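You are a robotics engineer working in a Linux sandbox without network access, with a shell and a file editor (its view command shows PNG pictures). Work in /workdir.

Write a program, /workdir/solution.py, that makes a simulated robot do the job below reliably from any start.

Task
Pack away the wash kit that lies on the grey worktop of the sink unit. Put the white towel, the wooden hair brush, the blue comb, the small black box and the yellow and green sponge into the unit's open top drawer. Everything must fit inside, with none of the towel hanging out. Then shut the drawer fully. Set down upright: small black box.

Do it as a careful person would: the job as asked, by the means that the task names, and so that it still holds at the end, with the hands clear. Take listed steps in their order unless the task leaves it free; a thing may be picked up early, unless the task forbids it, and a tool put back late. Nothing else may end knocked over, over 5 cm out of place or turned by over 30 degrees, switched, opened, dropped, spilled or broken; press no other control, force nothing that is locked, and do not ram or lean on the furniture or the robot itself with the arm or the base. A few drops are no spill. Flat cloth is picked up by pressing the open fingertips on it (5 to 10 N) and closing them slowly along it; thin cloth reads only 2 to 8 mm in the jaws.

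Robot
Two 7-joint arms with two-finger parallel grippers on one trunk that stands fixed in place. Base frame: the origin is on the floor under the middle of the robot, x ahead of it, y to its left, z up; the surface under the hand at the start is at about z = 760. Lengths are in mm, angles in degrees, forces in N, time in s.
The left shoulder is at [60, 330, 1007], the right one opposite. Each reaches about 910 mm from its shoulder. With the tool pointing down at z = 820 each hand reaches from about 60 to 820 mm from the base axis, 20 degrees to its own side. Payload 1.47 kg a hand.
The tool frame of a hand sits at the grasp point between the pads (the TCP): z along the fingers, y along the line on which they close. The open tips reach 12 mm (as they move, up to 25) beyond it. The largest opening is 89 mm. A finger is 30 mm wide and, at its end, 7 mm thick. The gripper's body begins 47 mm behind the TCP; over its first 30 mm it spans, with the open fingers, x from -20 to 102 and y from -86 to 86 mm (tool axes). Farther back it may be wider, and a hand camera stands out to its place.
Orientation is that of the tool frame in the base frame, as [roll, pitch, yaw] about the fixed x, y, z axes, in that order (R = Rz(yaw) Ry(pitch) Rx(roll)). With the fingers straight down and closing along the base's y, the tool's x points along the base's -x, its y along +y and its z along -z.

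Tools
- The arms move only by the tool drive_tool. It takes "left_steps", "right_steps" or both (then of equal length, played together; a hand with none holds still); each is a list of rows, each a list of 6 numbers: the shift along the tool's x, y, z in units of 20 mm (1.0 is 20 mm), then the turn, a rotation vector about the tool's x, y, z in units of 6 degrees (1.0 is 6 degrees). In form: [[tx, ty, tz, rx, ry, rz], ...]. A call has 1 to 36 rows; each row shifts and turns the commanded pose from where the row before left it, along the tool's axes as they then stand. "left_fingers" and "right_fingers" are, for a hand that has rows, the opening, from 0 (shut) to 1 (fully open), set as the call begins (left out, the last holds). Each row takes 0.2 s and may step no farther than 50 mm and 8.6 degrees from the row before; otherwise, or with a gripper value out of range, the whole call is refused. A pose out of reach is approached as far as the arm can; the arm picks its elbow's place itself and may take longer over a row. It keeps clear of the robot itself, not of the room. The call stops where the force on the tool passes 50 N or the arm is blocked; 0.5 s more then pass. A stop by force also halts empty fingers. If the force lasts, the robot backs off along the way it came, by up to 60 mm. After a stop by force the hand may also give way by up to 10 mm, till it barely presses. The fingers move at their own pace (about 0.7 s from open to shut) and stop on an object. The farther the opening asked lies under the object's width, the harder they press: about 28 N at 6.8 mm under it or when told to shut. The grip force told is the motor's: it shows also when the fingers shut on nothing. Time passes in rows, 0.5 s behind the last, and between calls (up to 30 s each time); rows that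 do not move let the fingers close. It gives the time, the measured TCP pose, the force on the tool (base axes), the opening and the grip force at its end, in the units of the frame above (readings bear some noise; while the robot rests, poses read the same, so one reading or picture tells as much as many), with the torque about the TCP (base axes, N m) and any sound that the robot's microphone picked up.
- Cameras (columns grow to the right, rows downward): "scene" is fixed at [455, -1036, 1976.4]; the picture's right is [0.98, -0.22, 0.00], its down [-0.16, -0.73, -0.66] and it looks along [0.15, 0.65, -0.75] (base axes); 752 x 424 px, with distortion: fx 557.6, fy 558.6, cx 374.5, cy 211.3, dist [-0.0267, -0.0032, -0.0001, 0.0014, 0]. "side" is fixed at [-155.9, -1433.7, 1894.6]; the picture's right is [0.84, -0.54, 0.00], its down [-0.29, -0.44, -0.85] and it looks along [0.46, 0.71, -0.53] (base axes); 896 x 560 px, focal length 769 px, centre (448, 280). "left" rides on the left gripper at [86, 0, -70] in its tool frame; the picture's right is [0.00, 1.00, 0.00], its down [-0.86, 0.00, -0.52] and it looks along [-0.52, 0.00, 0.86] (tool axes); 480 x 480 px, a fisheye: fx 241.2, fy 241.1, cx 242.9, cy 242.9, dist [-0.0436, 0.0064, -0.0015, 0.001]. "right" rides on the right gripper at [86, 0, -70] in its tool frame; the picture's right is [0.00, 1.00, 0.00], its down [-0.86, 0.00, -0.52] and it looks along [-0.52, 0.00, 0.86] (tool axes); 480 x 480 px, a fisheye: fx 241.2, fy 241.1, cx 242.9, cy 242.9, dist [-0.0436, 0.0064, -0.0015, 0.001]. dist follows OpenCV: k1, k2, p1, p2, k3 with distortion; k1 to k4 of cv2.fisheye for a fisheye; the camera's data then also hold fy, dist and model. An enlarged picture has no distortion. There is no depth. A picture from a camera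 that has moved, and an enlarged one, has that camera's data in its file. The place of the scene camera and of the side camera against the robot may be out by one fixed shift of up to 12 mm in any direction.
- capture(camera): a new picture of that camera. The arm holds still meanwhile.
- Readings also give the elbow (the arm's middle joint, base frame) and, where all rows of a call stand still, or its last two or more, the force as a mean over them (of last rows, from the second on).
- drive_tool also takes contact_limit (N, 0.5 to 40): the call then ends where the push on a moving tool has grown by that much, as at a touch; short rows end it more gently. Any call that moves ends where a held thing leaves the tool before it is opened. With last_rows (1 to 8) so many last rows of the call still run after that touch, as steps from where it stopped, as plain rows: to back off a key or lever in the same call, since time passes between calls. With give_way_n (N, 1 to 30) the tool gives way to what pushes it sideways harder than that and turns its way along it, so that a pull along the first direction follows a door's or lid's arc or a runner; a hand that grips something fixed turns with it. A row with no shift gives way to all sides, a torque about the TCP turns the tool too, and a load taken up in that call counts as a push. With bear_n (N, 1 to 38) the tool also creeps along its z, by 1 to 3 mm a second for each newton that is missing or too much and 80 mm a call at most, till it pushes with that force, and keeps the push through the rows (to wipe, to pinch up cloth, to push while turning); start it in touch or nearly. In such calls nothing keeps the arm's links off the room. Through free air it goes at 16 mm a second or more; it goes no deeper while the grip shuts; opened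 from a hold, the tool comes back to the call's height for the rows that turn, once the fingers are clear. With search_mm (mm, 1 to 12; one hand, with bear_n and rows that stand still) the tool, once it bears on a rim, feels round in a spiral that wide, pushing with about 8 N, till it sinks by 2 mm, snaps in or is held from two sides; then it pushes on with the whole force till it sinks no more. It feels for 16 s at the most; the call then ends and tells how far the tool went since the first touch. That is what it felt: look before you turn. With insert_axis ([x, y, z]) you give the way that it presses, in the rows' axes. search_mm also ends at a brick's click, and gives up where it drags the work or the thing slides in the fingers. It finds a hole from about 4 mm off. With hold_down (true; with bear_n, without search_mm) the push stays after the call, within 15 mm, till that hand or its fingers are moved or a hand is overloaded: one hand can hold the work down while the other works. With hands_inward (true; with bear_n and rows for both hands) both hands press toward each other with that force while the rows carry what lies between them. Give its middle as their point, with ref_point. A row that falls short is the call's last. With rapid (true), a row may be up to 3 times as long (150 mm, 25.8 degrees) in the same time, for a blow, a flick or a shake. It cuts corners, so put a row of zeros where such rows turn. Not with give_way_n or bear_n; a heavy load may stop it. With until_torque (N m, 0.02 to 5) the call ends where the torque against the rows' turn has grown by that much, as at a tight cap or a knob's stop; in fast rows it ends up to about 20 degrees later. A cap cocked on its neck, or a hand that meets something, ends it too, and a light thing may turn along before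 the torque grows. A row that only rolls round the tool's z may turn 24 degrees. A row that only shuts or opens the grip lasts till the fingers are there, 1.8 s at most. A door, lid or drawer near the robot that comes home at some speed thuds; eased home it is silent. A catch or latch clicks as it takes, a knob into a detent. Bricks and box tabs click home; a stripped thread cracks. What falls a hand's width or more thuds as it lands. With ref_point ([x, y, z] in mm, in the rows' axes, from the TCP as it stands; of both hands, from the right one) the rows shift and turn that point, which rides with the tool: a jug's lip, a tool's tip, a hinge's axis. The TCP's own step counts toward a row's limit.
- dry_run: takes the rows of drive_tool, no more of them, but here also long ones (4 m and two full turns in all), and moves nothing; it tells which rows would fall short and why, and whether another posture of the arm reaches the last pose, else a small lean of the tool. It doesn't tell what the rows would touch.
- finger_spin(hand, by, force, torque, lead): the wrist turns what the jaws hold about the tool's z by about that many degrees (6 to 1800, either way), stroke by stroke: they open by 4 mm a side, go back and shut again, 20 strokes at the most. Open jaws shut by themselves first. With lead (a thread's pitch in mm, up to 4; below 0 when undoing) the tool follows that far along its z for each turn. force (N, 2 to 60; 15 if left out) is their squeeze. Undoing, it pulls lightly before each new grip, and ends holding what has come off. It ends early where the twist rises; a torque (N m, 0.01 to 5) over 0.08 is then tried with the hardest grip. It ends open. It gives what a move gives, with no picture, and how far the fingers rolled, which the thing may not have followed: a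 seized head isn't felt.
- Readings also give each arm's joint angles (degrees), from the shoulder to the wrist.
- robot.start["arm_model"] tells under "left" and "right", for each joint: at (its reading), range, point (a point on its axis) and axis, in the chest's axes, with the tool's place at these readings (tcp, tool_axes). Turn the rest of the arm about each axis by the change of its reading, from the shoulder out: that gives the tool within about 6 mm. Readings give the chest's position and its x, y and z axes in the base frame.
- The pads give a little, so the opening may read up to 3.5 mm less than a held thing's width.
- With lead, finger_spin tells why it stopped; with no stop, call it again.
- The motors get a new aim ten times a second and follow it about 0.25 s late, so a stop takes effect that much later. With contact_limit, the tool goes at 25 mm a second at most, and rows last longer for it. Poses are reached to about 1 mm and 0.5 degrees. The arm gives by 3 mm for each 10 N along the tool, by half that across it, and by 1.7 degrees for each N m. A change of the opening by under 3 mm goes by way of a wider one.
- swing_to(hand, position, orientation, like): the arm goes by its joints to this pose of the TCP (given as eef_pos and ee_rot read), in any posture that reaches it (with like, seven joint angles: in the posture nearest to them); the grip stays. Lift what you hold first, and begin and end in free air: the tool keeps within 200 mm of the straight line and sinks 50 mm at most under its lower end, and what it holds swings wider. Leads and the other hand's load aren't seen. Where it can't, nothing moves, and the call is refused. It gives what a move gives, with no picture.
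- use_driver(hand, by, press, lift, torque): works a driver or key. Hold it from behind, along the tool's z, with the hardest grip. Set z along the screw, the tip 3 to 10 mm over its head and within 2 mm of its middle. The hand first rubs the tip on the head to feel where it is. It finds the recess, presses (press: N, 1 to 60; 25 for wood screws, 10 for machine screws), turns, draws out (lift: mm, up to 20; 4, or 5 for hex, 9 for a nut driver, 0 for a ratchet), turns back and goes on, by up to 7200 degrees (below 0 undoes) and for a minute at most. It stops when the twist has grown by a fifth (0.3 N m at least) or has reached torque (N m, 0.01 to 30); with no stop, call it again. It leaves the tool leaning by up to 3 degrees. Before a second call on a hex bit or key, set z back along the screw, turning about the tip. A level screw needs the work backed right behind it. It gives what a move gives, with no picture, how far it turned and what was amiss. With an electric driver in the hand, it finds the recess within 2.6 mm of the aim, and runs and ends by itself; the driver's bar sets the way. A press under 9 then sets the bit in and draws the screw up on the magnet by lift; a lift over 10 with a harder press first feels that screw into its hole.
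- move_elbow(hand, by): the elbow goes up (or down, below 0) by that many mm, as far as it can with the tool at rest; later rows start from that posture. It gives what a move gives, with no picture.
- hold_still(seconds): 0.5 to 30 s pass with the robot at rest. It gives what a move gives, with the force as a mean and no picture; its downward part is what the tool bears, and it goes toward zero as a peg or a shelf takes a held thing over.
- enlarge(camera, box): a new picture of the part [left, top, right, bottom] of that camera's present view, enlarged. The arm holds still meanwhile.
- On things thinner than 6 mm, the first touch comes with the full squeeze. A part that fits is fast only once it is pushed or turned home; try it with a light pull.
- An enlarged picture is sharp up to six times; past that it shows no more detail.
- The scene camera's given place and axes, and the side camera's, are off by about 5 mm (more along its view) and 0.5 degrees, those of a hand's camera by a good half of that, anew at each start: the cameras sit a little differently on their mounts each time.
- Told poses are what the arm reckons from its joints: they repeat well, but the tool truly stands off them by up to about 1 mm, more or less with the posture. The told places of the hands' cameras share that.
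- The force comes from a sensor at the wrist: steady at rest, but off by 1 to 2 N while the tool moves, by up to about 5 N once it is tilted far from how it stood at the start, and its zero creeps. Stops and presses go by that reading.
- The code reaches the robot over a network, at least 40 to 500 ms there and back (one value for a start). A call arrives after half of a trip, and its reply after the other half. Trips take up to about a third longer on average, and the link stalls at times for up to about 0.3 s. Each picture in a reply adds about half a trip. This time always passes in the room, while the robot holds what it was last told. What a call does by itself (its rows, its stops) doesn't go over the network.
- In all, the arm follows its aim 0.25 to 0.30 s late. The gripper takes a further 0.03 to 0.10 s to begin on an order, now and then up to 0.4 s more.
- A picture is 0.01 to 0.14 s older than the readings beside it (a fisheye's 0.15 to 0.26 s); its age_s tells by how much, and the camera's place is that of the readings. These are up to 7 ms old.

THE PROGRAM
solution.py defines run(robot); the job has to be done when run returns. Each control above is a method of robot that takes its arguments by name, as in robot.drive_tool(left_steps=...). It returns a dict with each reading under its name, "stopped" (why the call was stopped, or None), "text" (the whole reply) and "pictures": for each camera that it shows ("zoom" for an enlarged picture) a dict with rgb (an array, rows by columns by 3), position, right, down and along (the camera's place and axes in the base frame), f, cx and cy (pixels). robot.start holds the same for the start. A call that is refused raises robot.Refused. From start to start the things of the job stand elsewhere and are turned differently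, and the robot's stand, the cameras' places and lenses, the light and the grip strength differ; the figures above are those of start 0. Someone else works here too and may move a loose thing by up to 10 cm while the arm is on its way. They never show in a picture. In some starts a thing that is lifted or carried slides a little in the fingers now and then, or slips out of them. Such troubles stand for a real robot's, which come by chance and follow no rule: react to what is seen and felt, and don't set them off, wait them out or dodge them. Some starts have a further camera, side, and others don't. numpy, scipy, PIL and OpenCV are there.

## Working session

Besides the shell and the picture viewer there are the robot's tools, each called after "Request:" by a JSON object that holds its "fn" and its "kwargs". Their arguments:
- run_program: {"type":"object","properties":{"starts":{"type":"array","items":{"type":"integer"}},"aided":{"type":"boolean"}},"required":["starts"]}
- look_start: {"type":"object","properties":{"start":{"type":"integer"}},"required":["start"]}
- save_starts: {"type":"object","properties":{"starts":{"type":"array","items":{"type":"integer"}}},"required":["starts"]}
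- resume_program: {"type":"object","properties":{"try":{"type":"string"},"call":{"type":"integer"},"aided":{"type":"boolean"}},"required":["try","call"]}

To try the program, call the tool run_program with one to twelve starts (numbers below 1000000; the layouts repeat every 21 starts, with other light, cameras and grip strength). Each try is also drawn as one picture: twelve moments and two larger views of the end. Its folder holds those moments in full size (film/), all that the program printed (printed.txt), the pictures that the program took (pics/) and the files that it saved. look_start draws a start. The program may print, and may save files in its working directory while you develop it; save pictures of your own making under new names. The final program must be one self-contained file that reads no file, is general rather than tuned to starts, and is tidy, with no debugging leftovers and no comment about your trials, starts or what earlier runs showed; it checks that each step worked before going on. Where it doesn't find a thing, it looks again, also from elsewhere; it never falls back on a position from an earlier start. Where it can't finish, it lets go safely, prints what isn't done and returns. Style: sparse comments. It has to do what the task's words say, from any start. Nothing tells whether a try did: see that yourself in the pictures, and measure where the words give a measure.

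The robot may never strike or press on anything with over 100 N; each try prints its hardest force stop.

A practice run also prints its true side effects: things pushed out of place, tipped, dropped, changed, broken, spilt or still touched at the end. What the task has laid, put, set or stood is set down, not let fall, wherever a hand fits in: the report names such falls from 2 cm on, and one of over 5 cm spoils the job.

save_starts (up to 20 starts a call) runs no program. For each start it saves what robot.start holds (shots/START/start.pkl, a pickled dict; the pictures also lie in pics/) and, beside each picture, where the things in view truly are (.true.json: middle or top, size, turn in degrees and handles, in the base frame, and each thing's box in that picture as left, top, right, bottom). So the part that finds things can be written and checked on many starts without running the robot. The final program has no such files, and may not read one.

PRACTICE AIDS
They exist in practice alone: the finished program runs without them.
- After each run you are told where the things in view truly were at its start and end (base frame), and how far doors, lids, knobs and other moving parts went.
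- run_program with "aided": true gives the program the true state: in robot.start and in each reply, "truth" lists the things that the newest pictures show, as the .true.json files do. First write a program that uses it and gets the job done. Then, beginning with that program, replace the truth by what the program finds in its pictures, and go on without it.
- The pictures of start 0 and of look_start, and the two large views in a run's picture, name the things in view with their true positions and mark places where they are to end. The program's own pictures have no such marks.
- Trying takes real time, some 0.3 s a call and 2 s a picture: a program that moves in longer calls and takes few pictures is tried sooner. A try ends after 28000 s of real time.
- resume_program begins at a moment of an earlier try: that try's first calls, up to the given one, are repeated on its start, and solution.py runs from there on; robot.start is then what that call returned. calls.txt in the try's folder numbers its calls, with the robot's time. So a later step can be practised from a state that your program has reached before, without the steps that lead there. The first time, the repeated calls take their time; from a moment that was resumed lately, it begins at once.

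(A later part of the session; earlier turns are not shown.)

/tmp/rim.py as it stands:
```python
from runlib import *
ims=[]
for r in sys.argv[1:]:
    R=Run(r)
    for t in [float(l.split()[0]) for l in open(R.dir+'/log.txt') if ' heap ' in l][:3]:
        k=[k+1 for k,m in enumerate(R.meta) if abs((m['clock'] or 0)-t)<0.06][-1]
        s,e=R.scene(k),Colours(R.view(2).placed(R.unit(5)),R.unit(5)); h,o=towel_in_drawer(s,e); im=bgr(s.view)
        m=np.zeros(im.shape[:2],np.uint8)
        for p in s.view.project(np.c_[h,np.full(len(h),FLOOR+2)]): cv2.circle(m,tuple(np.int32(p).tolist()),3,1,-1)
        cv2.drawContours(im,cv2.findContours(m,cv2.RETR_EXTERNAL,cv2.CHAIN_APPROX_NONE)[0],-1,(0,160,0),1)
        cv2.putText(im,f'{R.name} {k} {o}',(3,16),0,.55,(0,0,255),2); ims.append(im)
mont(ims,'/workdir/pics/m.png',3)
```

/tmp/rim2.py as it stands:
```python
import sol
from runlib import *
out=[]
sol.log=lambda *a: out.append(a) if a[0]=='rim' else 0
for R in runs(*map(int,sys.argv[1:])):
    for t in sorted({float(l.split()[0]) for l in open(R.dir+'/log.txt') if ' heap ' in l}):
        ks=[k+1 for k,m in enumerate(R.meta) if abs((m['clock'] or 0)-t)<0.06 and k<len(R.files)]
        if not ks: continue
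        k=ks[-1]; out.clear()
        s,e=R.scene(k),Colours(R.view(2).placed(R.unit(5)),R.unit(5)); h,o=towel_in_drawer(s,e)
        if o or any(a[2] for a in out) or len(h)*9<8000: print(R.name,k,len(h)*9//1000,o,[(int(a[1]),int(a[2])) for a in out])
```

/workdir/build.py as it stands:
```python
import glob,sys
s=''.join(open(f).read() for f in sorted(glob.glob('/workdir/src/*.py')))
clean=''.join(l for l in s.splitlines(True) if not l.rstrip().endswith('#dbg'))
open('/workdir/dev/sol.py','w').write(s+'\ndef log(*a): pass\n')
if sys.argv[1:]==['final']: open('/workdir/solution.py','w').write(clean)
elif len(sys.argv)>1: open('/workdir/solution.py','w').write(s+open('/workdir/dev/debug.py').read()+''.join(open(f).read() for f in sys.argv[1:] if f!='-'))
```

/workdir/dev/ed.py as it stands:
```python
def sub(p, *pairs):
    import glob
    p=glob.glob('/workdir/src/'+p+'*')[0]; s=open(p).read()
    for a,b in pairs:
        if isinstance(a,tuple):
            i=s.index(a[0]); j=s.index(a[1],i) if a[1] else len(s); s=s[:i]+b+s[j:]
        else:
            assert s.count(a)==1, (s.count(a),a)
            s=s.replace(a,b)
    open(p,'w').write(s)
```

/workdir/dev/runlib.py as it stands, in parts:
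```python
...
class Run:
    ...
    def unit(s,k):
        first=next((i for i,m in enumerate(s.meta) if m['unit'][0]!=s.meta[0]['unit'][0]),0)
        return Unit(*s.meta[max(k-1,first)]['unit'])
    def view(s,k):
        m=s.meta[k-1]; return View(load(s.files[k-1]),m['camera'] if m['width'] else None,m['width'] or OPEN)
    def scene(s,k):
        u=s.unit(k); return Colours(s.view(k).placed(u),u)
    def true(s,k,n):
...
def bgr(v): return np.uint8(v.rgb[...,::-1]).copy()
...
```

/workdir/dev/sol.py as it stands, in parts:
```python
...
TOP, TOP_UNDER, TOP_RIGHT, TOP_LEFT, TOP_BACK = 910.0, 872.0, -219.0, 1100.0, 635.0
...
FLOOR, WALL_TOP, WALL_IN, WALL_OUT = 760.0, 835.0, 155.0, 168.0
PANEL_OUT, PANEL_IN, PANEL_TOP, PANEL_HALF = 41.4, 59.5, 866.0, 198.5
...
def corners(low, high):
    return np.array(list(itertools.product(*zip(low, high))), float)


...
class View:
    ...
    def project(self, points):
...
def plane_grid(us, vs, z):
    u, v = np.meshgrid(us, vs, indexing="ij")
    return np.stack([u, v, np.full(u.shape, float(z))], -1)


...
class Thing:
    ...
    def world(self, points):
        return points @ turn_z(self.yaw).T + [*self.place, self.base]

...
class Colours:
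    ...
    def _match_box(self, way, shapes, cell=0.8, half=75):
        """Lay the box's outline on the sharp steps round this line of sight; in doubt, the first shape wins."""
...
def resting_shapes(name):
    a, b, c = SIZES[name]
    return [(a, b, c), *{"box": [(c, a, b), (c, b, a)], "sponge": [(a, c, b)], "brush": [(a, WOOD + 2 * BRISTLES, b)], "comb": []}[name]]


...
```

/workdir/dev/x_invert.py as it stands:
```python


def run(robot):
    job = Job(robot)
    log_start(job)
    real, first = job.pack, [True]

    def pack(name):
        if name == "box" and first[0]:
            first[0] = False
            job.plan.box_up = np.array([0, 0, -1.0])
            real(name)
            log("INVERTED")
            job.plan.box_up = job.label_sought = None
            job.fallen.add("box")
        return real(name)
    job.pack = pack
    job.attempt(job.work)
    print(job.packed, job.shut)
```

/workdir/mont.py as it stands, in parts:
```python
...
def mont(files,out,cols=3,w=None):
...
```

```bash
cd /workdir/dev; python3 - <<'E'
from ed import sub
sub('45',('''    rims.append(plane_grid([PANEL_OUT + 6 - unit.pull, PANEL_OUT - 5 - unit.pull], vs, PANEL_TOP + 2))
''','''    rims.append(plane_grid([front - 6, front + 4], vs, WALL_TOP + 2))
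'''),("(np.abs(step) < 0.3 * was_step)","(step < 0.4 * was_step)"))
E
cd ..; python3 build.py; cd dev; PYTHONPATH=.:/tmp:$PYTHONPATH python3 /tmp/rim2.py 20 21 22 23 25 26 27 28 31 32 | grep -v "\[\]"
```

```text
23.79 38 36 True [(79, 0), (54, 5), (48, 0)]
26.121 27 37 False [(60, 0), (74, 2), (56, 0)]
27.1 96 48 False [(89, 0), (58, 1), (44, 0)]
28.123 31 31 False [(60, 0), (54, 1), (0, 0)]
32.13 9 2 True [(0, 0), (51, 46), (0, 0)]
32.23 8 4 True [(0, 0), (74, 42), (0, 0)]
32.24 9 10 True [(0, 0), (0, 0), (59, 10)]
```

```bash
cd /workdir/dev; python3 - <<'E'
from ed import sub
sub('45',("(step < 0.4 * was_step)","(np.abs(step) < 0.4 * was_step)"),("        over |= ndimage.binary_opening(near & covered, np.ones(5)).any()\n","        over |= np.sum(near & covered) * cell > 22\n"))
E
cd ..; python3 build.py; cd dev; PYTHONPATH=.:/tmp:$PYTHONPATH python3 /tmp/rim2.py 20 21 22 23 25 26 27 28 31 32 | grep -v "\[\]"; cd ..; sed -n '/^def cloth_signs/,$p' src/45_cloth.py; python3 build.py dev/x_invert.py
```

```text
23.79 38 36 False [(79, 0), (54, 5), (48, 0)]
26.121 27 37 False [(60, 0), (74, 2), (56, 0)]
27.1 96 48 False [(89, 0), (58, 1), (44, 0)]
28.123 31 31 False [(60, 0), (54, 1), (0, 0)]
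32.13 9 2 True [(0, 0), (51, 46), (0, 0)]
32.23 8 4 True [(0, 0), (74, 42), (0, 0)]
32.24 9 10 True [(0, 0), (0, 0), (59, 10)]
def cloth_signs(scene):
    """Maps of warm tint (unknown where overexposed), of thin dark creases, and of brightness."""
    light = ndimage.gaussian_filter(scene.view.log, 1.3)
    burnt = ndimage.maximum_filter(ndimage.gaussian_filter(scene.view.rgb.max(2), 1.5), 5) > 246
    return np.where(burnt, np.nan, ndimage.gaussian_filter(scene.red - scene.blue, 2.0)), ndimage.grey_closing(light, 13) - light, light


def towel_in_drawer(scene, empty, cell=3.0):
    """Points of the drawer's floor that the towel covers, and whether it lies over the rim, going by the empty drawer's picture."""
    unit = scene.unit
    front = INNER_FRONT - unit.pull
    warm, creases, light = cloth_signs(empty)
    layers = ((scene, cloth_signs(scene)), (empty, (warm, ndimage.maximum_filter(creases, 9), light)))

    def signs(points):
        values, shown = [], True
        for s, maps in layers:
            pixels = s.view.project(points + [unit.pull - s.unit.pull, 0, 0])
            shown = shown & s.view.shows(pixels) & ~hidden(s.view.origin, points, unit.worktop() + unit.drawer())
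            values.append(np.array([s.view.sample(layer, pixels) for layer in maps]))
        return *values, shown

    grid = plane_grid(np.arange(front + 4, 60, cell), np.arange(-WALL_IN + 4, WALL_IN - 3, cell), FLOOR + 2)
    now, before, shown = signs(grid)
    if shown.mean() < 0.2:
        raise Trouble("the drawer is hidden")
    warmer, creased, _ = now - before
    tints = warmer[shown & np.isfinite(warmer)]
    cast = np.percentile(tints, 25) if len(tints) > 1500 else np.nan
    marks = ndimage.binary_opening(shown & (warmer - cast > 0.018), iterations=2) | shown & (creased > 0.025)
    patch = ndimage.binary_fill_holes(ndimage.binary_closing(np.pad(marks, 4), iterations=4))[4:-4, 4:-4]
    patch = largest_part(ndimage.binary_opening(patch, iterations=2))
    if patch.sum() * cell ** 2 < 600:
        return np.zeros((0, 2)), False
    heap = grid[patch][:, :2]
    us, vs = np.arange(front, -12, cell), np.arange(-WALL_IN, WALL_IN, cell)
    rims = [plane_grid(us, [side * (WALL_OUT - 6), side * (WALL_OUT + 5)], WALL_TOP + 2).swapaxes(0, 1) for side in (-1, 1)]
    rims.append(plane_grid([front - 6, front + 4], vs, WALL_TOP + 2))
    over = False
    for rim in rims:
        (warm, _, light), (was_warm, _, was_light), shown = signs(rim)
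        step, was_step = light[0] - light[1], was_light[0] - was_light[1]
        covered = (warm[0] - was_warm[0] - cast > 0.02) | shown[1] & (was_step > 0.12) & (np.abs(step) < 0.4 * was_step)
        near = shown[0] & (cKDTree(heap).query(rim[0, :, :2])[0] < 70)
        over |= np.sum(near & covered) * cell > 22
        log("rim", near.sum(), (near & covered).sum())  #dbg
    return heap, over
```

Request:
{"fn": "run_program", "kwargs": {"starts": [33,24,7,13], "aided": true}}

```text
start 33: the program ran to its end; ended at 689 s after 439 calls; force stops 0; side effects: none; picture: runs/033_start33/film.png
truly, at the start (base frame, mm): white neck towel middle [874.0, -496.0, 913.0], its own corners [[707.0, -394.0, 920.0], [699.0, -569.0, 913.0], [1032.0, -584.0, 920.0], [1039.0, -410.0, 913.0]], 100% lying open; top wash unit drawer inside top [541.0, -380.0, 760.0], turned -90.0 degrees; wooden hair brush middle [644.0, -455.0, 928.0], turned 85.0 degrees; comb middle [719.0, -235.0, 912.0], turned -15.0 degrees; sponge middle [669.0, -125.0, 926.0]; small black box middle [883.0, -330.0, 930.0], turned 169.0 degrees; top wash unit drawer middle [477.0, -380.0, 780.0], slid to 350.0 (shut 0.0, open 475.0)
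truly, at the end (base frame, mm): white neck towel middle [909.0, -380.0, 774.0], its own corners [[816.0, -277.0, 765.0], [814.0, -450.0, 762.0], [933.0, -465.0, 766.0], [905.0, -338.0, 780.0]], 43% lying open; wooden hair brush middle [735.0, -426.0, 778.0], turned 88.0 degrees; comb middle [789.0, -432.0, 761.0], turned 91.0 degrees; sponge middle [813.0, -338.0, 781.0]; small black box middle [798.0, -261.0, 779.0], turned -180.0 degrees; top wash unit drawer middle [827.0, -380.0, 780.0], slid to -0.0 (shut 0.0, open 475.0); second wash unit drawer middle [827.0, -380.0, 636.0], slid to 0.0 (shut 0.0, open 475.0)
truly, parts that move: top wash unit drawer slides from 0 (shut) to 475 (open) mm: 350 at the start, -0 to 350 on the way, -0 at the end; second wash unit drawer slides from 0 (shut) to 475 (open) mm: 0 at the start, 0 to 0 on the way, 0 at the end; third wash unit drawer slides from 0 (shut) to 475 (open) mm: 0 at the start, 0 to 0 on the way, 0 at the end
{'brush', 'comb', 'box', 'sponge', 'towel'} True

start 24: the program ran to its end; ended at 1380 s after 796 calls; force stops 0; side effects: none; picture: runs/033_start24/film.png
truly, at the start (base frame, mm): white neck towel middle [596.0, 924.0, 913.0], its own corners [[494.0, 757.0, 920.0], [669.0, 749.0, 913.0], [684.0, 1082.0, 920.0], [510.0, 1089.0, 913.0]], 100% lying open; top wash unit drawer inside top [480.0, 591.0, 760.0], turned 0.0 degrees; wooden hair brush middle [420.0, 842.0, 928.0], turned 77.0 degrees; comb middle [295.0, 888.0, 912.0], turned 93.0 degrees; sponge middle [189.0, 807.0, 926.0]; small black box middle [209.0, 682.0, 930.0], turned 58.0 degrees; top wash unit drawer middle [480.0, 527.0, 780.0], slid to 350.0 (shut 0.0, open 475.0)
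truly, at the end (base frame, mm): white neck towel middle [485.0, 650.0, 777.0], its own corners [[442.0, 538.0, 769.0], [514.0, 606.0, 766.0], [508.0, 695.0, 762.0], [418.0, 624.0, 762.0]], 35% lying open; top wash unit drawer inside top [480.0, 591.0, 760.0], turned 0.0 degrees; wooden hair brush middle [532.0, 435.0, 778.0], turned 2.0 degrees; comb middle [531.0, 505.0, 761.0], turned -2.0 degrees; sponge middle [383.0, 515.0, 776.0]; small black box middle [382.0, 427.0, 779.0], turned 90.0 degrees; top wash unit drawer middle [480.0, 527.0, 780.0], slid to 350.0 (shut 0.0, open 475.0)
truly, parts that move: top wash unit drawer slides from 0 (shut) to 475 (open) mm: 350 at the start, 350 to 350 on the way, 350 at the end; second wash unit drawer slides from 0 (shut) to 475 (open) mm: 0 at the start, 0 to 0 on the way, 0 at the end; third wash unit drawer slides from 0 (shut) to 475 (open) mm: 0 at the start, 0 to 0 on the way, 0 at the end
Trouble: the towel is out of reach
Trouble: the towel is out of reach
{'comb', 'box', 'brush', 'sponge'} False

start 7: the program ran to its end; ended at 572 s after 355 calls; force stops 0; side effects: none; picture: runs/033_start7/film.png
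truly, at the start (base frame, mm): white neck towel middle [898.0, 196.0, 913.0], its own corners [[708.0, 151.0, 920.0], [826.0, 22.0, 913.0], [1072.0, 246.0, 920.0], [954.0, 374.0, 913.0]], 100% lying open; top wash unit drawer inside top [581.0, 43.0, 760.0], turned -45.0 degrees; wooden hair brush middle [743.0, 312.0, 928.0], turned 29.0 degrees; comb middle [543.0, 231.0, 912.0], turned 19.0 degrees; sponge middle [444.0, 307.0, 926.0]; small black box middle [622.0, 419.0, 930.0], turned 123.0 degrees; top wash unit drawer middle [535.0, -2.0, 780.0], slid to 350.0 (shut 0.0, open 475.0)
truly, at the end (base frame, mm): white neck towel middle [889.0, 319.0, 780.0], its own corners [[798.0, 242.0, 762.0], [867.0, 255.0, 762.0], [926.0, 357.0, 762.0], [867.0, 285.0, 762.0]], 26% lying open; wooden hair brush middle [749.0, 137.0, 778.0], turned -14.0 degrees; comb middle [804.0, 204.0, 761.0], turned -46.0 degrees; sponge middle [707.0, 303.0, 776.0]; small black box middle [647.0, 252.0, 779.0], turned 134.0 degrees; top wash unit drawer middle [782.0, 245.0, 780.0], slid to -0.0 (shut 0.0, open 475.0); second wash unit drawer middle [782.0, 245.0, 636.0], slid to 0.0 (shut 0.0, open 475.0)
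truly, parts that move: top wash unit drawer slides from 0 (shut) to 475 (open) mm: 350 at the start, -0 to 350 on the way, -0 at the end; second wash unit drawer slides from 0 (shut) to 475 (open) mm: 0 at the start, 0 to 0 on the way, 0 at the end; third wash unit drawer slides from 0 (shut) to 475 (open) mm: 0 at the start, 0 to 0 on the way, 0 at the end; right wash unit sink cupboard door turns from 0 (shut) to 94 (open) degrees: 0 at the start, 0 to 0 on the way, 0 at the end
{'towel', 'comb', 'box', 'brush', 'sponge'} True

start 13: the program ran to its end; ended at 769 s after 485 calls; force stops 0; side effects: none; picture: runs/033_start13/film.png
truly, at the start (base frame, mm): white neck towel middle [924.0, -497.0, 913.0], its own corners [[757.0, -394.0, 920.0], [749.0, -569.0, 913.0], [1081.0, -585.0, 920.0], [1089.0, -411.0, 913.0]], 100% lying open; top wash unit drawer inside top [591.0, -380.0, 760.0], turned -90.0 degrees; wooden hair brush middle [688.0, -347.0, 928.0], turned 88.0 degrees; comb middle [819.0, -198.0, 912.0], turned -9.0 degrees; sponge middle [730.0, -71.0, 926.0]; small black box middle [872.0, -366.0, 930.0], turned -140.0 degrees; top wash unit drawer middle [526.0, -380.0, 780.0], slid to 350.0 (shut 0.0, open 475.0)
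truly, at the end (base frame, mm): white neck towel middle [969.0, -383.0, 781.0], its own corners [[912.0, -338.0, 773.0], [908.0, -431.0, 771.0], [967.0, -442.0, 762.0], [945.0, -305.0, 762.0]], 25% lying open; wooden hair brush middle [785.0, -426.0, 778.0], turned 88.0 degrees; comb middle [864.0, -432.0, 761.0], turned -89.0 degrees; sponge middle [892.0, -343.0, 788.0]; small black box middle [848.0, -280.0, 779.0], turned 0.0 degrees; top wash unit drawer middle [876.0, -380.0, 780.0], slid to -0.0 (shut 0.0, open 475.0); second wash unit drawer middle [876.0, -380.0, 636.0], slid to 0.0 (shut 0.0, open 475.0)
truly, parts that move: top wash unit drawer slides from 0 (shut) to 475 (open) mm: 350 at the start, -0 to 350 on the way, -0 at the end; second wash unit drawer slides from 0 (shut) to 475 (open) mm: 0 at the start, 0 to 0 on the way, 0 at the end; third wash unit drawer slides from 0 (shut) to 475 (open) mm: 0 at the start, 0 to 0 on the way, 0 at the end
{'box', 'towel', 'comb', 'sponge', 'brush'} True
```

```bash
cd /workdir/dev; grep -E " (rim|heap|towel|pinch|unit|tucked|label|box up|INVERTED|move|no move|not|swing)" ../runs/033_start24/log.txt | cut -c1-130 | head -120; PYTHONPATH=.:/tmp:$PYTHONPATH sed 's/\[:3\]/[:6]/' /tmp/rim.py > /tmp/rim6.py;  PYTHONPATH=.:/tmp:$PYTHONPATH python3 /tmp/rim6.py 33.24
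```

```text
  0.0 unit (478 630 90 353) 298 82
 27.2 unit (481 628 90 352) 496 80 (10 5.0 41 0.9 0.0 -0.5)
 27.2 towel patch 58 89
 35.0 pinch (284 -76 938 -40 20 0.0) (284 -76 1172 -40 40 0.0)
 35.0 towel patch 64 99
 55.0 pinched (284 -75 940 -40 21 0.1) 52 (-0.0 0.2 7.5)
 70.0 towel carried (-72 -0.1 812 0.2 35 -0.2) 48 (-0.7 0.5 0.2) None
 79.0 towel patch 43 39
 79.0 towel left 0.0
 82.9 rim 0 0
 82.9 rim 0 0
 82.9 rim 0 0
 82.9 heap 12 ((-120 -64) (9.1 74)) False
 98.4 tucked (-35 14 789 -0.3 50 0.2) (-0.6 0.3 0.3) None
105.2 rim 0 0
105.2 rim 0 0
105.2 rim 0 0
105.2 heap 19 ((-93 -85) (51 83)) False
114.7 move brush (245 54 942 -15 5.0 0.0) 75 12 (-192 -85 792 -90 5.0 0.0) 5
151.5 move comb (259 185 934 2.0 0.0 0.0) 66 12 (28 40 934 0.0 0.0 0.0) 4
183.2 move comb (-25 39 920 -0.8 0.0 0.0) 66 26 (-124 0.4 784 -90 0.0 0.0) 5
221.7 move box (45 257 941 58 50 0.0) 56 65 (86 45 941 0.0 -40 0.0) 4
260.2 move box (60 42 941 0.2 50 0.0) 56 65 (89 45 944 -0.0 -40 0.0) 4
267.6 not confirmed
270.8 move box (60 42 941 0.2 50 0.0) 56 65 (89 45 944 -0.0 -40 0.0) 4
314.2 move box (74 44 949 -90 0.0 0.0) 60 12 (-202 100 799 -90 0.0 0.0) 5
338.6 INVERTED
349.8 label (20 14)
353.3 label (20 77)
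353.3 box up (-0.0 -0.0 -1.0)
356.8 move box (-202 101 799 -90 0.0 0.0) 60 52 (75 20 949 -30 0.0 0.0) 5
392.3 move box (83 33 941 -121 50 0.0) 56 65 (75 34 941 -90 -40 0.0) 4
440.1 move box (76 59 941 -89 50 0.0) 56 65 (75 31 944 -90 -40 0.0) 4
450.6 not confirmed
459.4 label (17 15)
463.0 label (14 29)
463.0 box up None
472.1 move box (65 -36 940 -89 50 0.0) 60 65 (67 6.7 944 -120 -40 0.0) 4
479.4 not confirmed
500.2 move box (64 -50 949 -87 0.0 0.0) 56 12 (-202 100 799 -90 0.0 0.0) 5
525.0 box up None
536.9 move box (-202 99 799 -89 0.0 0.0) 56 52 (75 20 949 60 0.0 0.0) 5
544.6 not confirmed
554.2 move box (-202 100 799 -89 0.0 0.0) 56 52 (75 20 949 60 0.0 0.0) 5
610.8 label (20 15)
614.6 label (13 20)
614.6 box up None
618.1 move box (78 22 949 -28 0.0 0.0) 60 12 (-202 100 799 -90 0.0 0.0) 5
643.2 box up None
649.5 move box (-202 99 798 -89 0.0 0.0) 66 52 (75 20 948 -30 0.0 0.0) 5
692.0 label (18 16)
695.8 label (15 20)
695.8 box up None
699.3 move box (77 23 949 -27 0.0 0.0) 60 12 (-202 100 799 -90 0.0 0.0) 5
724.7 box up None
736.2 move sponge (179 291 937 -33 -5.0 -0.0) 86 12 (-114 93 787 -90 -5.0 -0.0) 5
767.6 rim 67 0
767.6 rim 41 20
767.6 rim 0 0
767.6 heap 40 ((-150 -151) (54 149)) True
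773.5 towel left 0.0
777.0 rim 67 0
777.0 rim 50 20
777.0 rim 0 0
777.0 heap 41 ((-168 -151) (54 149)) True
813.7 move box (-202 101 798 -89 0.0 0.0) 66 52 (75 20 948 -30 0.0 0.0) 5
861.5 label (18 18)
865.6 label (16 18)
865.6 box up None
869.3 move box (78 24 949 -28 0.0 0.0) 60 12 (-202 100 799 -90 0.0 0.0) 5
894.7 box up None
902.5 move box (-201 100 798 -89 0.0 0.0) 66 52 (75 45 948 -60 0.0 0.0) 5
931.8 box up None
947.2 move box (71 43 949 -61 0.0 0.0) 60 12 (-202 100 799 -90 0.0 0.0) 5
972.2 box up None
981.0 move box (-201 100 798 -90 0.0 0.0) 66 52 (75 45 948 -60 0.0 0.0) 5
1011.4 box up None
1048.3 move box (71 41 949 -59 0.0 0.0) 60 12 (-202 100 799 -90 0.0 0.0) 5
1073.9 box up None
1073.9 no move box
1093.5 no move box
1101.6 rim 67 0
1101.6 rim 50 20
1101.6 rim 0 0
1101.6 heap 41 ((-168 -151) (54 149)) True
1109.1 towel left 0.0
1112.6 rim 67 0
1112.6 rim 32 20
1112.6 rim 0 0
1112.6 heap 40 ((-150 -151) (54 149)) True
1140.3 move box (-202 100 798 -90 0.0 0.0) 66 52 (75 20 948 -30 0.0 0.0) 5
1155.8 not confirmed
1159.2 move box (-202 100 798 -90 0.0 0.0) 66 52 (75 20 948 -30 0.0 0.0) 5
1211.5 label (16 16)
1215.3 label (12 21)
1215.3 box up None
1219.5 move box (78 22 949 -27 0.0 0.0) 60 12 (-202 100 799 -90 0.0 0.0) 5
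1245.8 box up None
1251.5 move box (-202 101 798 -90 0.0 0.0) 66 52 (75 45 948 -60 0.0 0.0) 5
1278.9 box up None
1290.3 move box (62 36 941 30 50 0.0) 56 65 (89 45 944 -0.0 -40 0.0) 4
1297.7 not confirmed
1301.0 move box (62 36 941 30 50 0.0) 56 65 (89 45 944 0.0 -40 0.0) 4
1335.1 label (49 19)
1335.1 box up (0.0 0.0 1.0)
1347.8 move box (73 44 949 -0.8 0.0 0.0) 56 12 (-202 100 799 -90 0.0 0.0) 5
1379.2 rim 67 0
1379.2 rim 32 17
1379.2 rim 0 0
1379.2 heap 39 ((-150 -151) (54 149)) True
```

View /workdir/pics/m.png

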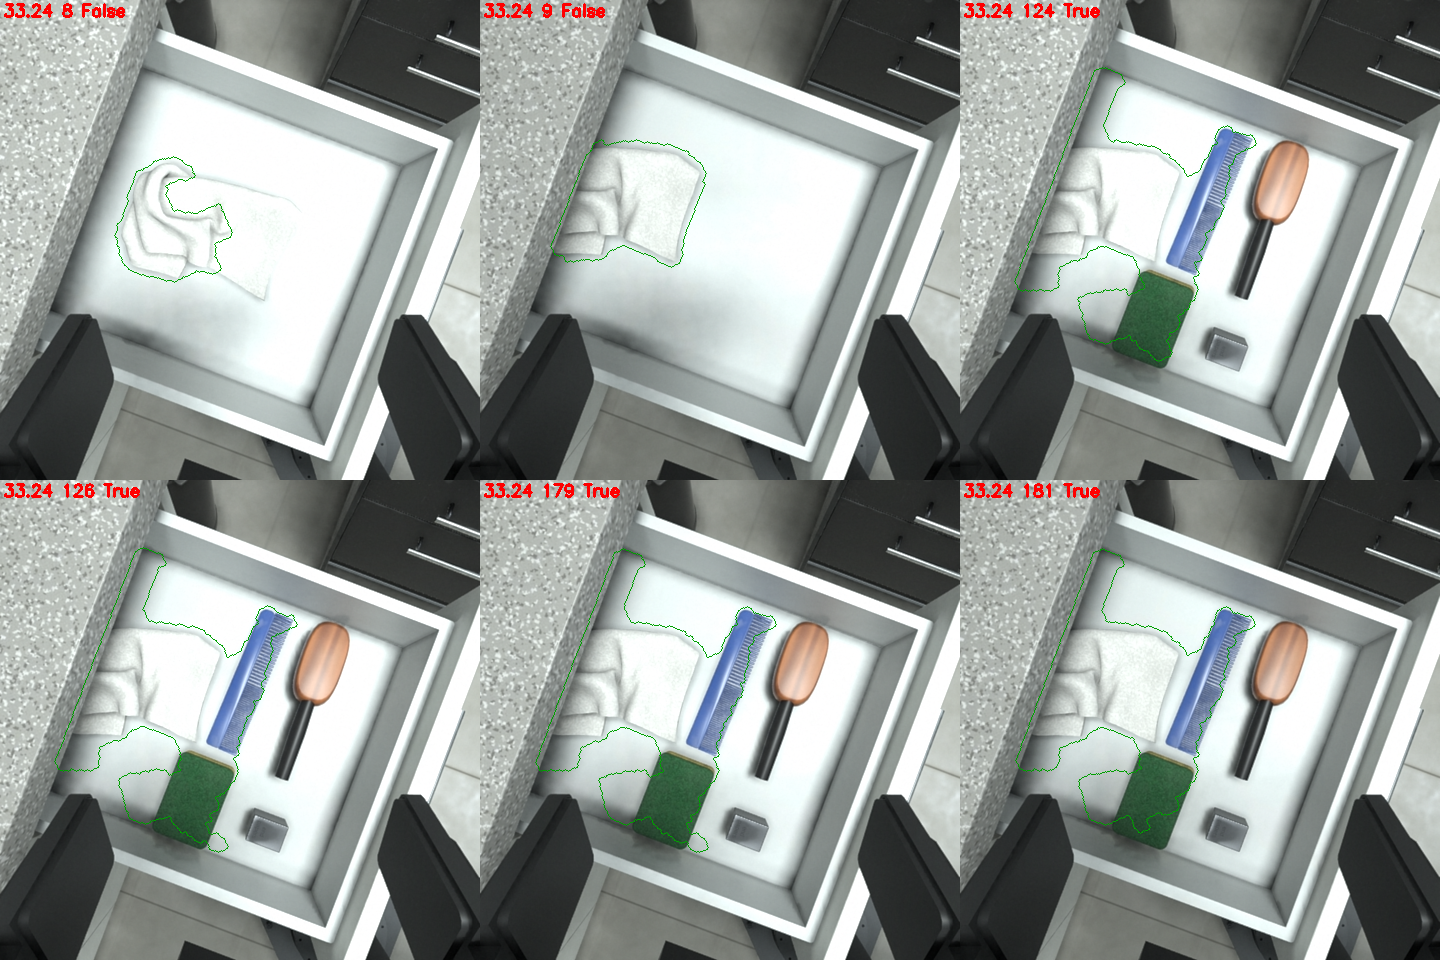

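```bash
cd /workdir/dev; ./L 33.24 140 | awk '$1>385 && $1<770' | grep -v -E "lower|carried|elbow" | sed -E 's/(brush|comb|sponge)\([^|]*\| //g'
```

```text
387.7 seen#51 box(76 21 59) e2.9
387.7 seen#52 box(75 21 59) e2.5
392.3 move box (83 33 941 -121 50 0.0) 56 65 (75 34 941 -90 -40 0.0) 4
402.2 grip box (0.4 1.4 -0.7 -0.0 0.1 0.0) 30 28 (0.2 -0.2 -0.4)
408.5 held box (2.6 0.0 2.1) tilt 90
417.9 seen#55 box(75 43 90)! e1.2 d(-1 -2 -0)
417.9 seen#56 box(75 44 90)! e0.8 d(-1 -2 -0)
424.8 seen#57 comb(-123 -50 88) e2.8 d(1 1 -0)
424.8 seen#58 box(76 45 89)! e4.6 d(0 -0 -1)
430.7 seen#59 
434.6 seen#60 box(76 45 91)! e2.5 d(1 -0 0)
440.1 seen#61 comb(-125 -52 88) e2.8 d(-1 -2 -0)
440.1 seen#62 box(76 45 89)! e4.7 d(0 -0 -1)
440.1 move box (76 59 941 -89 50 0.0) 56 65 (75 31 944 -90 -40 0.0) 4
450.6 not confirmed
453.9 seen#64 box(65 -47 90) e2.3 d(1 2 0)
453.9 seen#65 box(64 -46 88) e2.2 d(1 3 -3)
459.4 label (17 15)
463.0 label (14 29)
463.0 box up None
466.2 seen#70 brush(-178 -97 279) e4.3 d(13 0 6)
466.2 seen#71 box(65 -49 91)! e3.3 d(1 0 1)
472.1 move box (65 -36 940 -89 50 0.0) 60 65 (67 6.7 944 -120 -40 0.0) 4
479.4 not confirmed
483.9 seen#73 box(66 -47 0.4) e4.8 d(2 3 0)
483.9 seen#74 
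489.7 seen#75 box(64 -50 93) e3.5 d(0 -0 2)
494.0 seen#76 brush(-181 -97 277) e4.1 d(10 0 4)
494.0 seen#77 box(66 -56 -1.4) e4.1 d(2 -6 -2)
500.2 move box (64 -50 949 -87 0.0 0.0) 56 12 (-202 100 799 -90 0.0 0.0) 5
510.0 grip box (-0.4 -0.2 -0.5 0.0 -0.2 -0.3) 30 28 (-0.2 -0.0 0.8)
516.2 held box (-0.2 -0.4 2.5) tilt 90
525.0 seen#79 box(-202 98 90) e2.6 d(1 -2 0)
525.0 seen#80 box(-202 100 91)! e2.1 d(1 0 1)
525.0 box up None
530.6 seen#81 box(-202 97 91) e2.3 d(1 -2 1)
530.6 seen#82 box(-202 99 91)! e2.1 d(1 -0 1)
536.9 move box (-202 99 799 -89 0.0 0.0) 56 52 (75 20 949 60 0.0 0.0) 5
544.6 not confirmed
547.8 seen#84 box(-202 98 91) e2.7 d(1 -2 1)
547.8 seen#85 box(-202 100 91)! e2.1 d(1 0 1)
554.2 move box (-202 100 799 -89 0.0 0.0) 56 52 (75 20 949 60 0.0 0.0) 5
564.0 grip box (-0.2 0.4 -0.7 0.1 -0.1 -0.1) 30 28 (0.0 0.0 0.9)
572.9 held box (0.6 0.0 0.2) tilt 90
579.2 seen#87 brush(-198 -95 267) e4.7 d(-6 2 -6)
579.2 seen#88 
586.4 seen#89 
590.3 seen#90 box(77 19 60)! e2.4 d(1 -0 -0)
596.0 seen#91 brush(-184 -91 -87) e3.4 d(7 6 1)
596.0 seen#92 box(78 23 59) e4.5 d(3 4 -1)
602.2 seen#93 box(78 22 62) e4.1 d(3 3 2)
605.8 seen#94 
605.8 seen#95 box(82 20 150) e4.5 d(7 1 0)
610.8 label (20 15)
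614.6 label (13 20)
614.6 box up None
618.1 move box (78 22 949 -28 0.0 0.0) 60 12 (-202 100 799 -90 0.0 0.0) 5
628.1 grip box (-0.4 0.1 -0.2 0.1 -0.0 0.2) 40 28 (0.2 0.1 0.8)
634.8 held box (-1.1 0.0 2.5) tilt 90
643.2 seen#102 box(-202 99 0.8)! e2.7 d(-0 -0 1)
643.2 seen#103 box(-202 99 0.6)! e2.0 d(-0 -0 0)
643.2 box up None
649.5 seen#104 box(-202 99 0.9)! e2.9 d(-0 -1 1)
649.5 seen#105 box(-202 99 181)! e2.0 d(-0 -0 1)
649.5 move box (-202 99 798 -89 0.0 0.0) 66 52 (75 20 948 -30 0.0 0.0) 5
663.5 grip box (-0.2 0.0 0.2 -0.1 -0.0 0.2) 40 28 (-0.2 0.1 0.7)
671.2 held box (-0.3 0.0 0.4) tilt 90
677.6 seen#107 
677.6 seen#108 box(74 20 60)! e3.7 d(-0 -1 -0)
683.1 seen#109 box(77 23 63) e4.2 d(2 2 3)
687.0 seen#110 
687.0 seen#111 box(74 20 59)! e4.7 d(-1 -1 -1)
692.0 label (18 16)
695.8 label (15 20)
695.8 box up None
699.3 move box (77 23 949 -27 0.0 0.0) 60 12 (-202 100 799 -90 0.0 0.0) 5
709.5 grip box (-0.0 0.2 -0.0 0.2 0.1 0.0) 40 27 (-0.1 0.2 0.5)
716.2 held box (-1.2 -0.8 3.0) tilt 90
724.7 seen#118 box(-202 101 181)! e2.6 d(-0 -1 1)
724.7 seen#119 box(-202 101 0.2)! e2.0 d(-0 -1 -0)
724.7 box up None
732.4 seen#120 sponge(179 291 147) e1.4 d(1 -2 0)
736.2 move sponge (179 291 937 -33 -5.0 -0.0) 86 12 (-114 93 787 -90 -5.0 -0.0) 5
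745.9 grip sponge (1.7 -0.9 0.4 -0.3 0.1 -0.1) 41 10 (0.7 0.6 3.0)
753.4 held sponge (-3.3 -0.8 2.2) tilt None
762.2 seen#123 box(-202 101 -0.5)! e1.9 d(-1 -1 -1) | sponge(-113 95 90) e1.3 d(0 -3 0)
767.6 heap 40 ((-150 -151) (54 149)) True
767.6 seen#124 box(-201 102 180)! e3.5 d(0 0 0) | sponge(-113 98 90
```

```bash
cd /workdir/dev; cat > /tmp/bx.py <<'E'
from runlib import *
R=Run(sys.argv[1]); ims=[]
for k in map(int,sys.argv[2:]):
    s=R.scene(k); t=R.true(k,'box'); z=t[2]; base=TOP if z>880 else FLOOR
    c=s.view.project(np.r_[t[0],z]); h=int(45*s.view.focal[0]/np.linalg.norm(np.r_[t[0],z]-s.view.origin))
    fit=s._match_box(np.r_[t[0],z]-s.view.origin,resting_shapes('box'))
    im=cv2.getRectSubPix(bgr(s.view),(2*h,2*h),tuple(c)); im=cv2.resize(im,(300,300),interpolation=cv2.INTER_CUBIC)
    if fit:
        P=s.view.project(fit.world(corners(np.multiply(fit.size,(-.5,-.5,0)),np.multiply(fit.size,(.5,.5,1)))))
        for p in (P-c)*150/h+150: cv2.circle(im,tuple(np.int32(p).tolist()),2,(0,0,255),-1)
    cv2.putText(im,f'{k} h{2*(z-base):.0f} {getattr(s,"dbg",None)}',(3,16),0,.45,(0,0,255),1); ims.append(im)
mont(ims,'/workdir/pics/m.png',5)
E
PYTHONPATH=.:/tmp:$PYTHONPATH python3 /tmp/bx.py 33.24 52 56 58 62 64 65 71 74 75 80 88 92 95 103 108
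```

```text
Traceback (most recent call last):
  File "/tmp/bx.py", line 4, in <module>
    s=R.scene(k); t=R.true(k,'box'); z=t[2]; base=TOP if z>880 else FLOOR
                                       ~^^^
TypeError: 'NoneType' object is not subscriptable
```

View /workdir/pics/m.png

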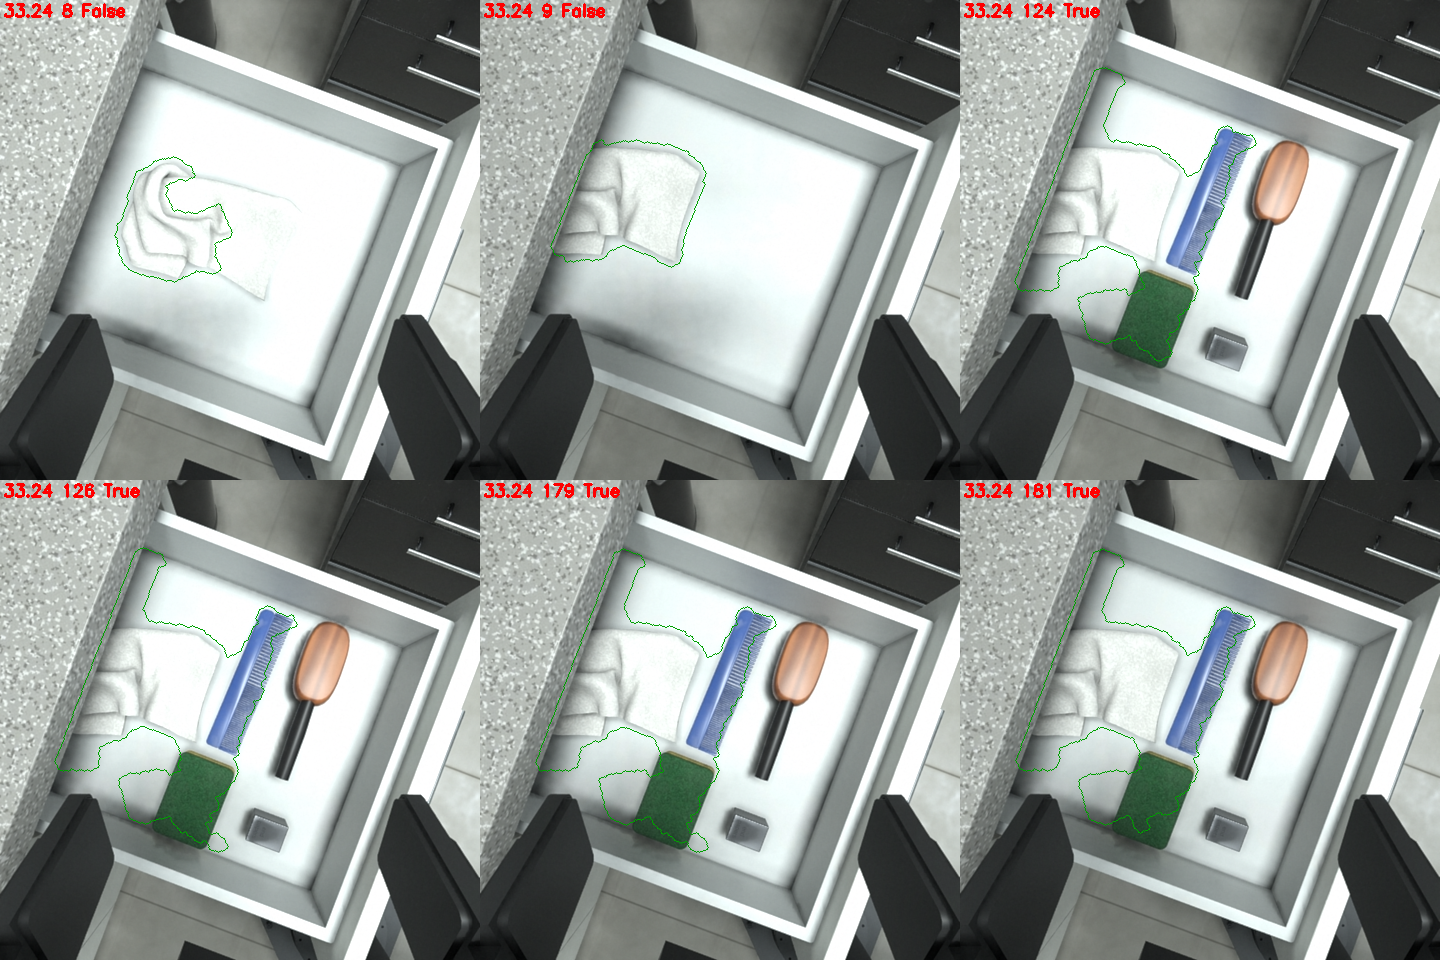

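```bash
cd /workdir/dev; sed -i "s/t=R.true(k,'box');/t=R.true(k,'box') or R.true(k+3,'box') or R.true(k+4,'box');/" /tmp/bx.py; PYTHONPATH=.:/tmp:$PYTHONPATH python3 /tmp/bx.py 33.24 52 56 58 62 64 65 71 74 75 80 88 92 95 103 108
```

```text
(no output)
```

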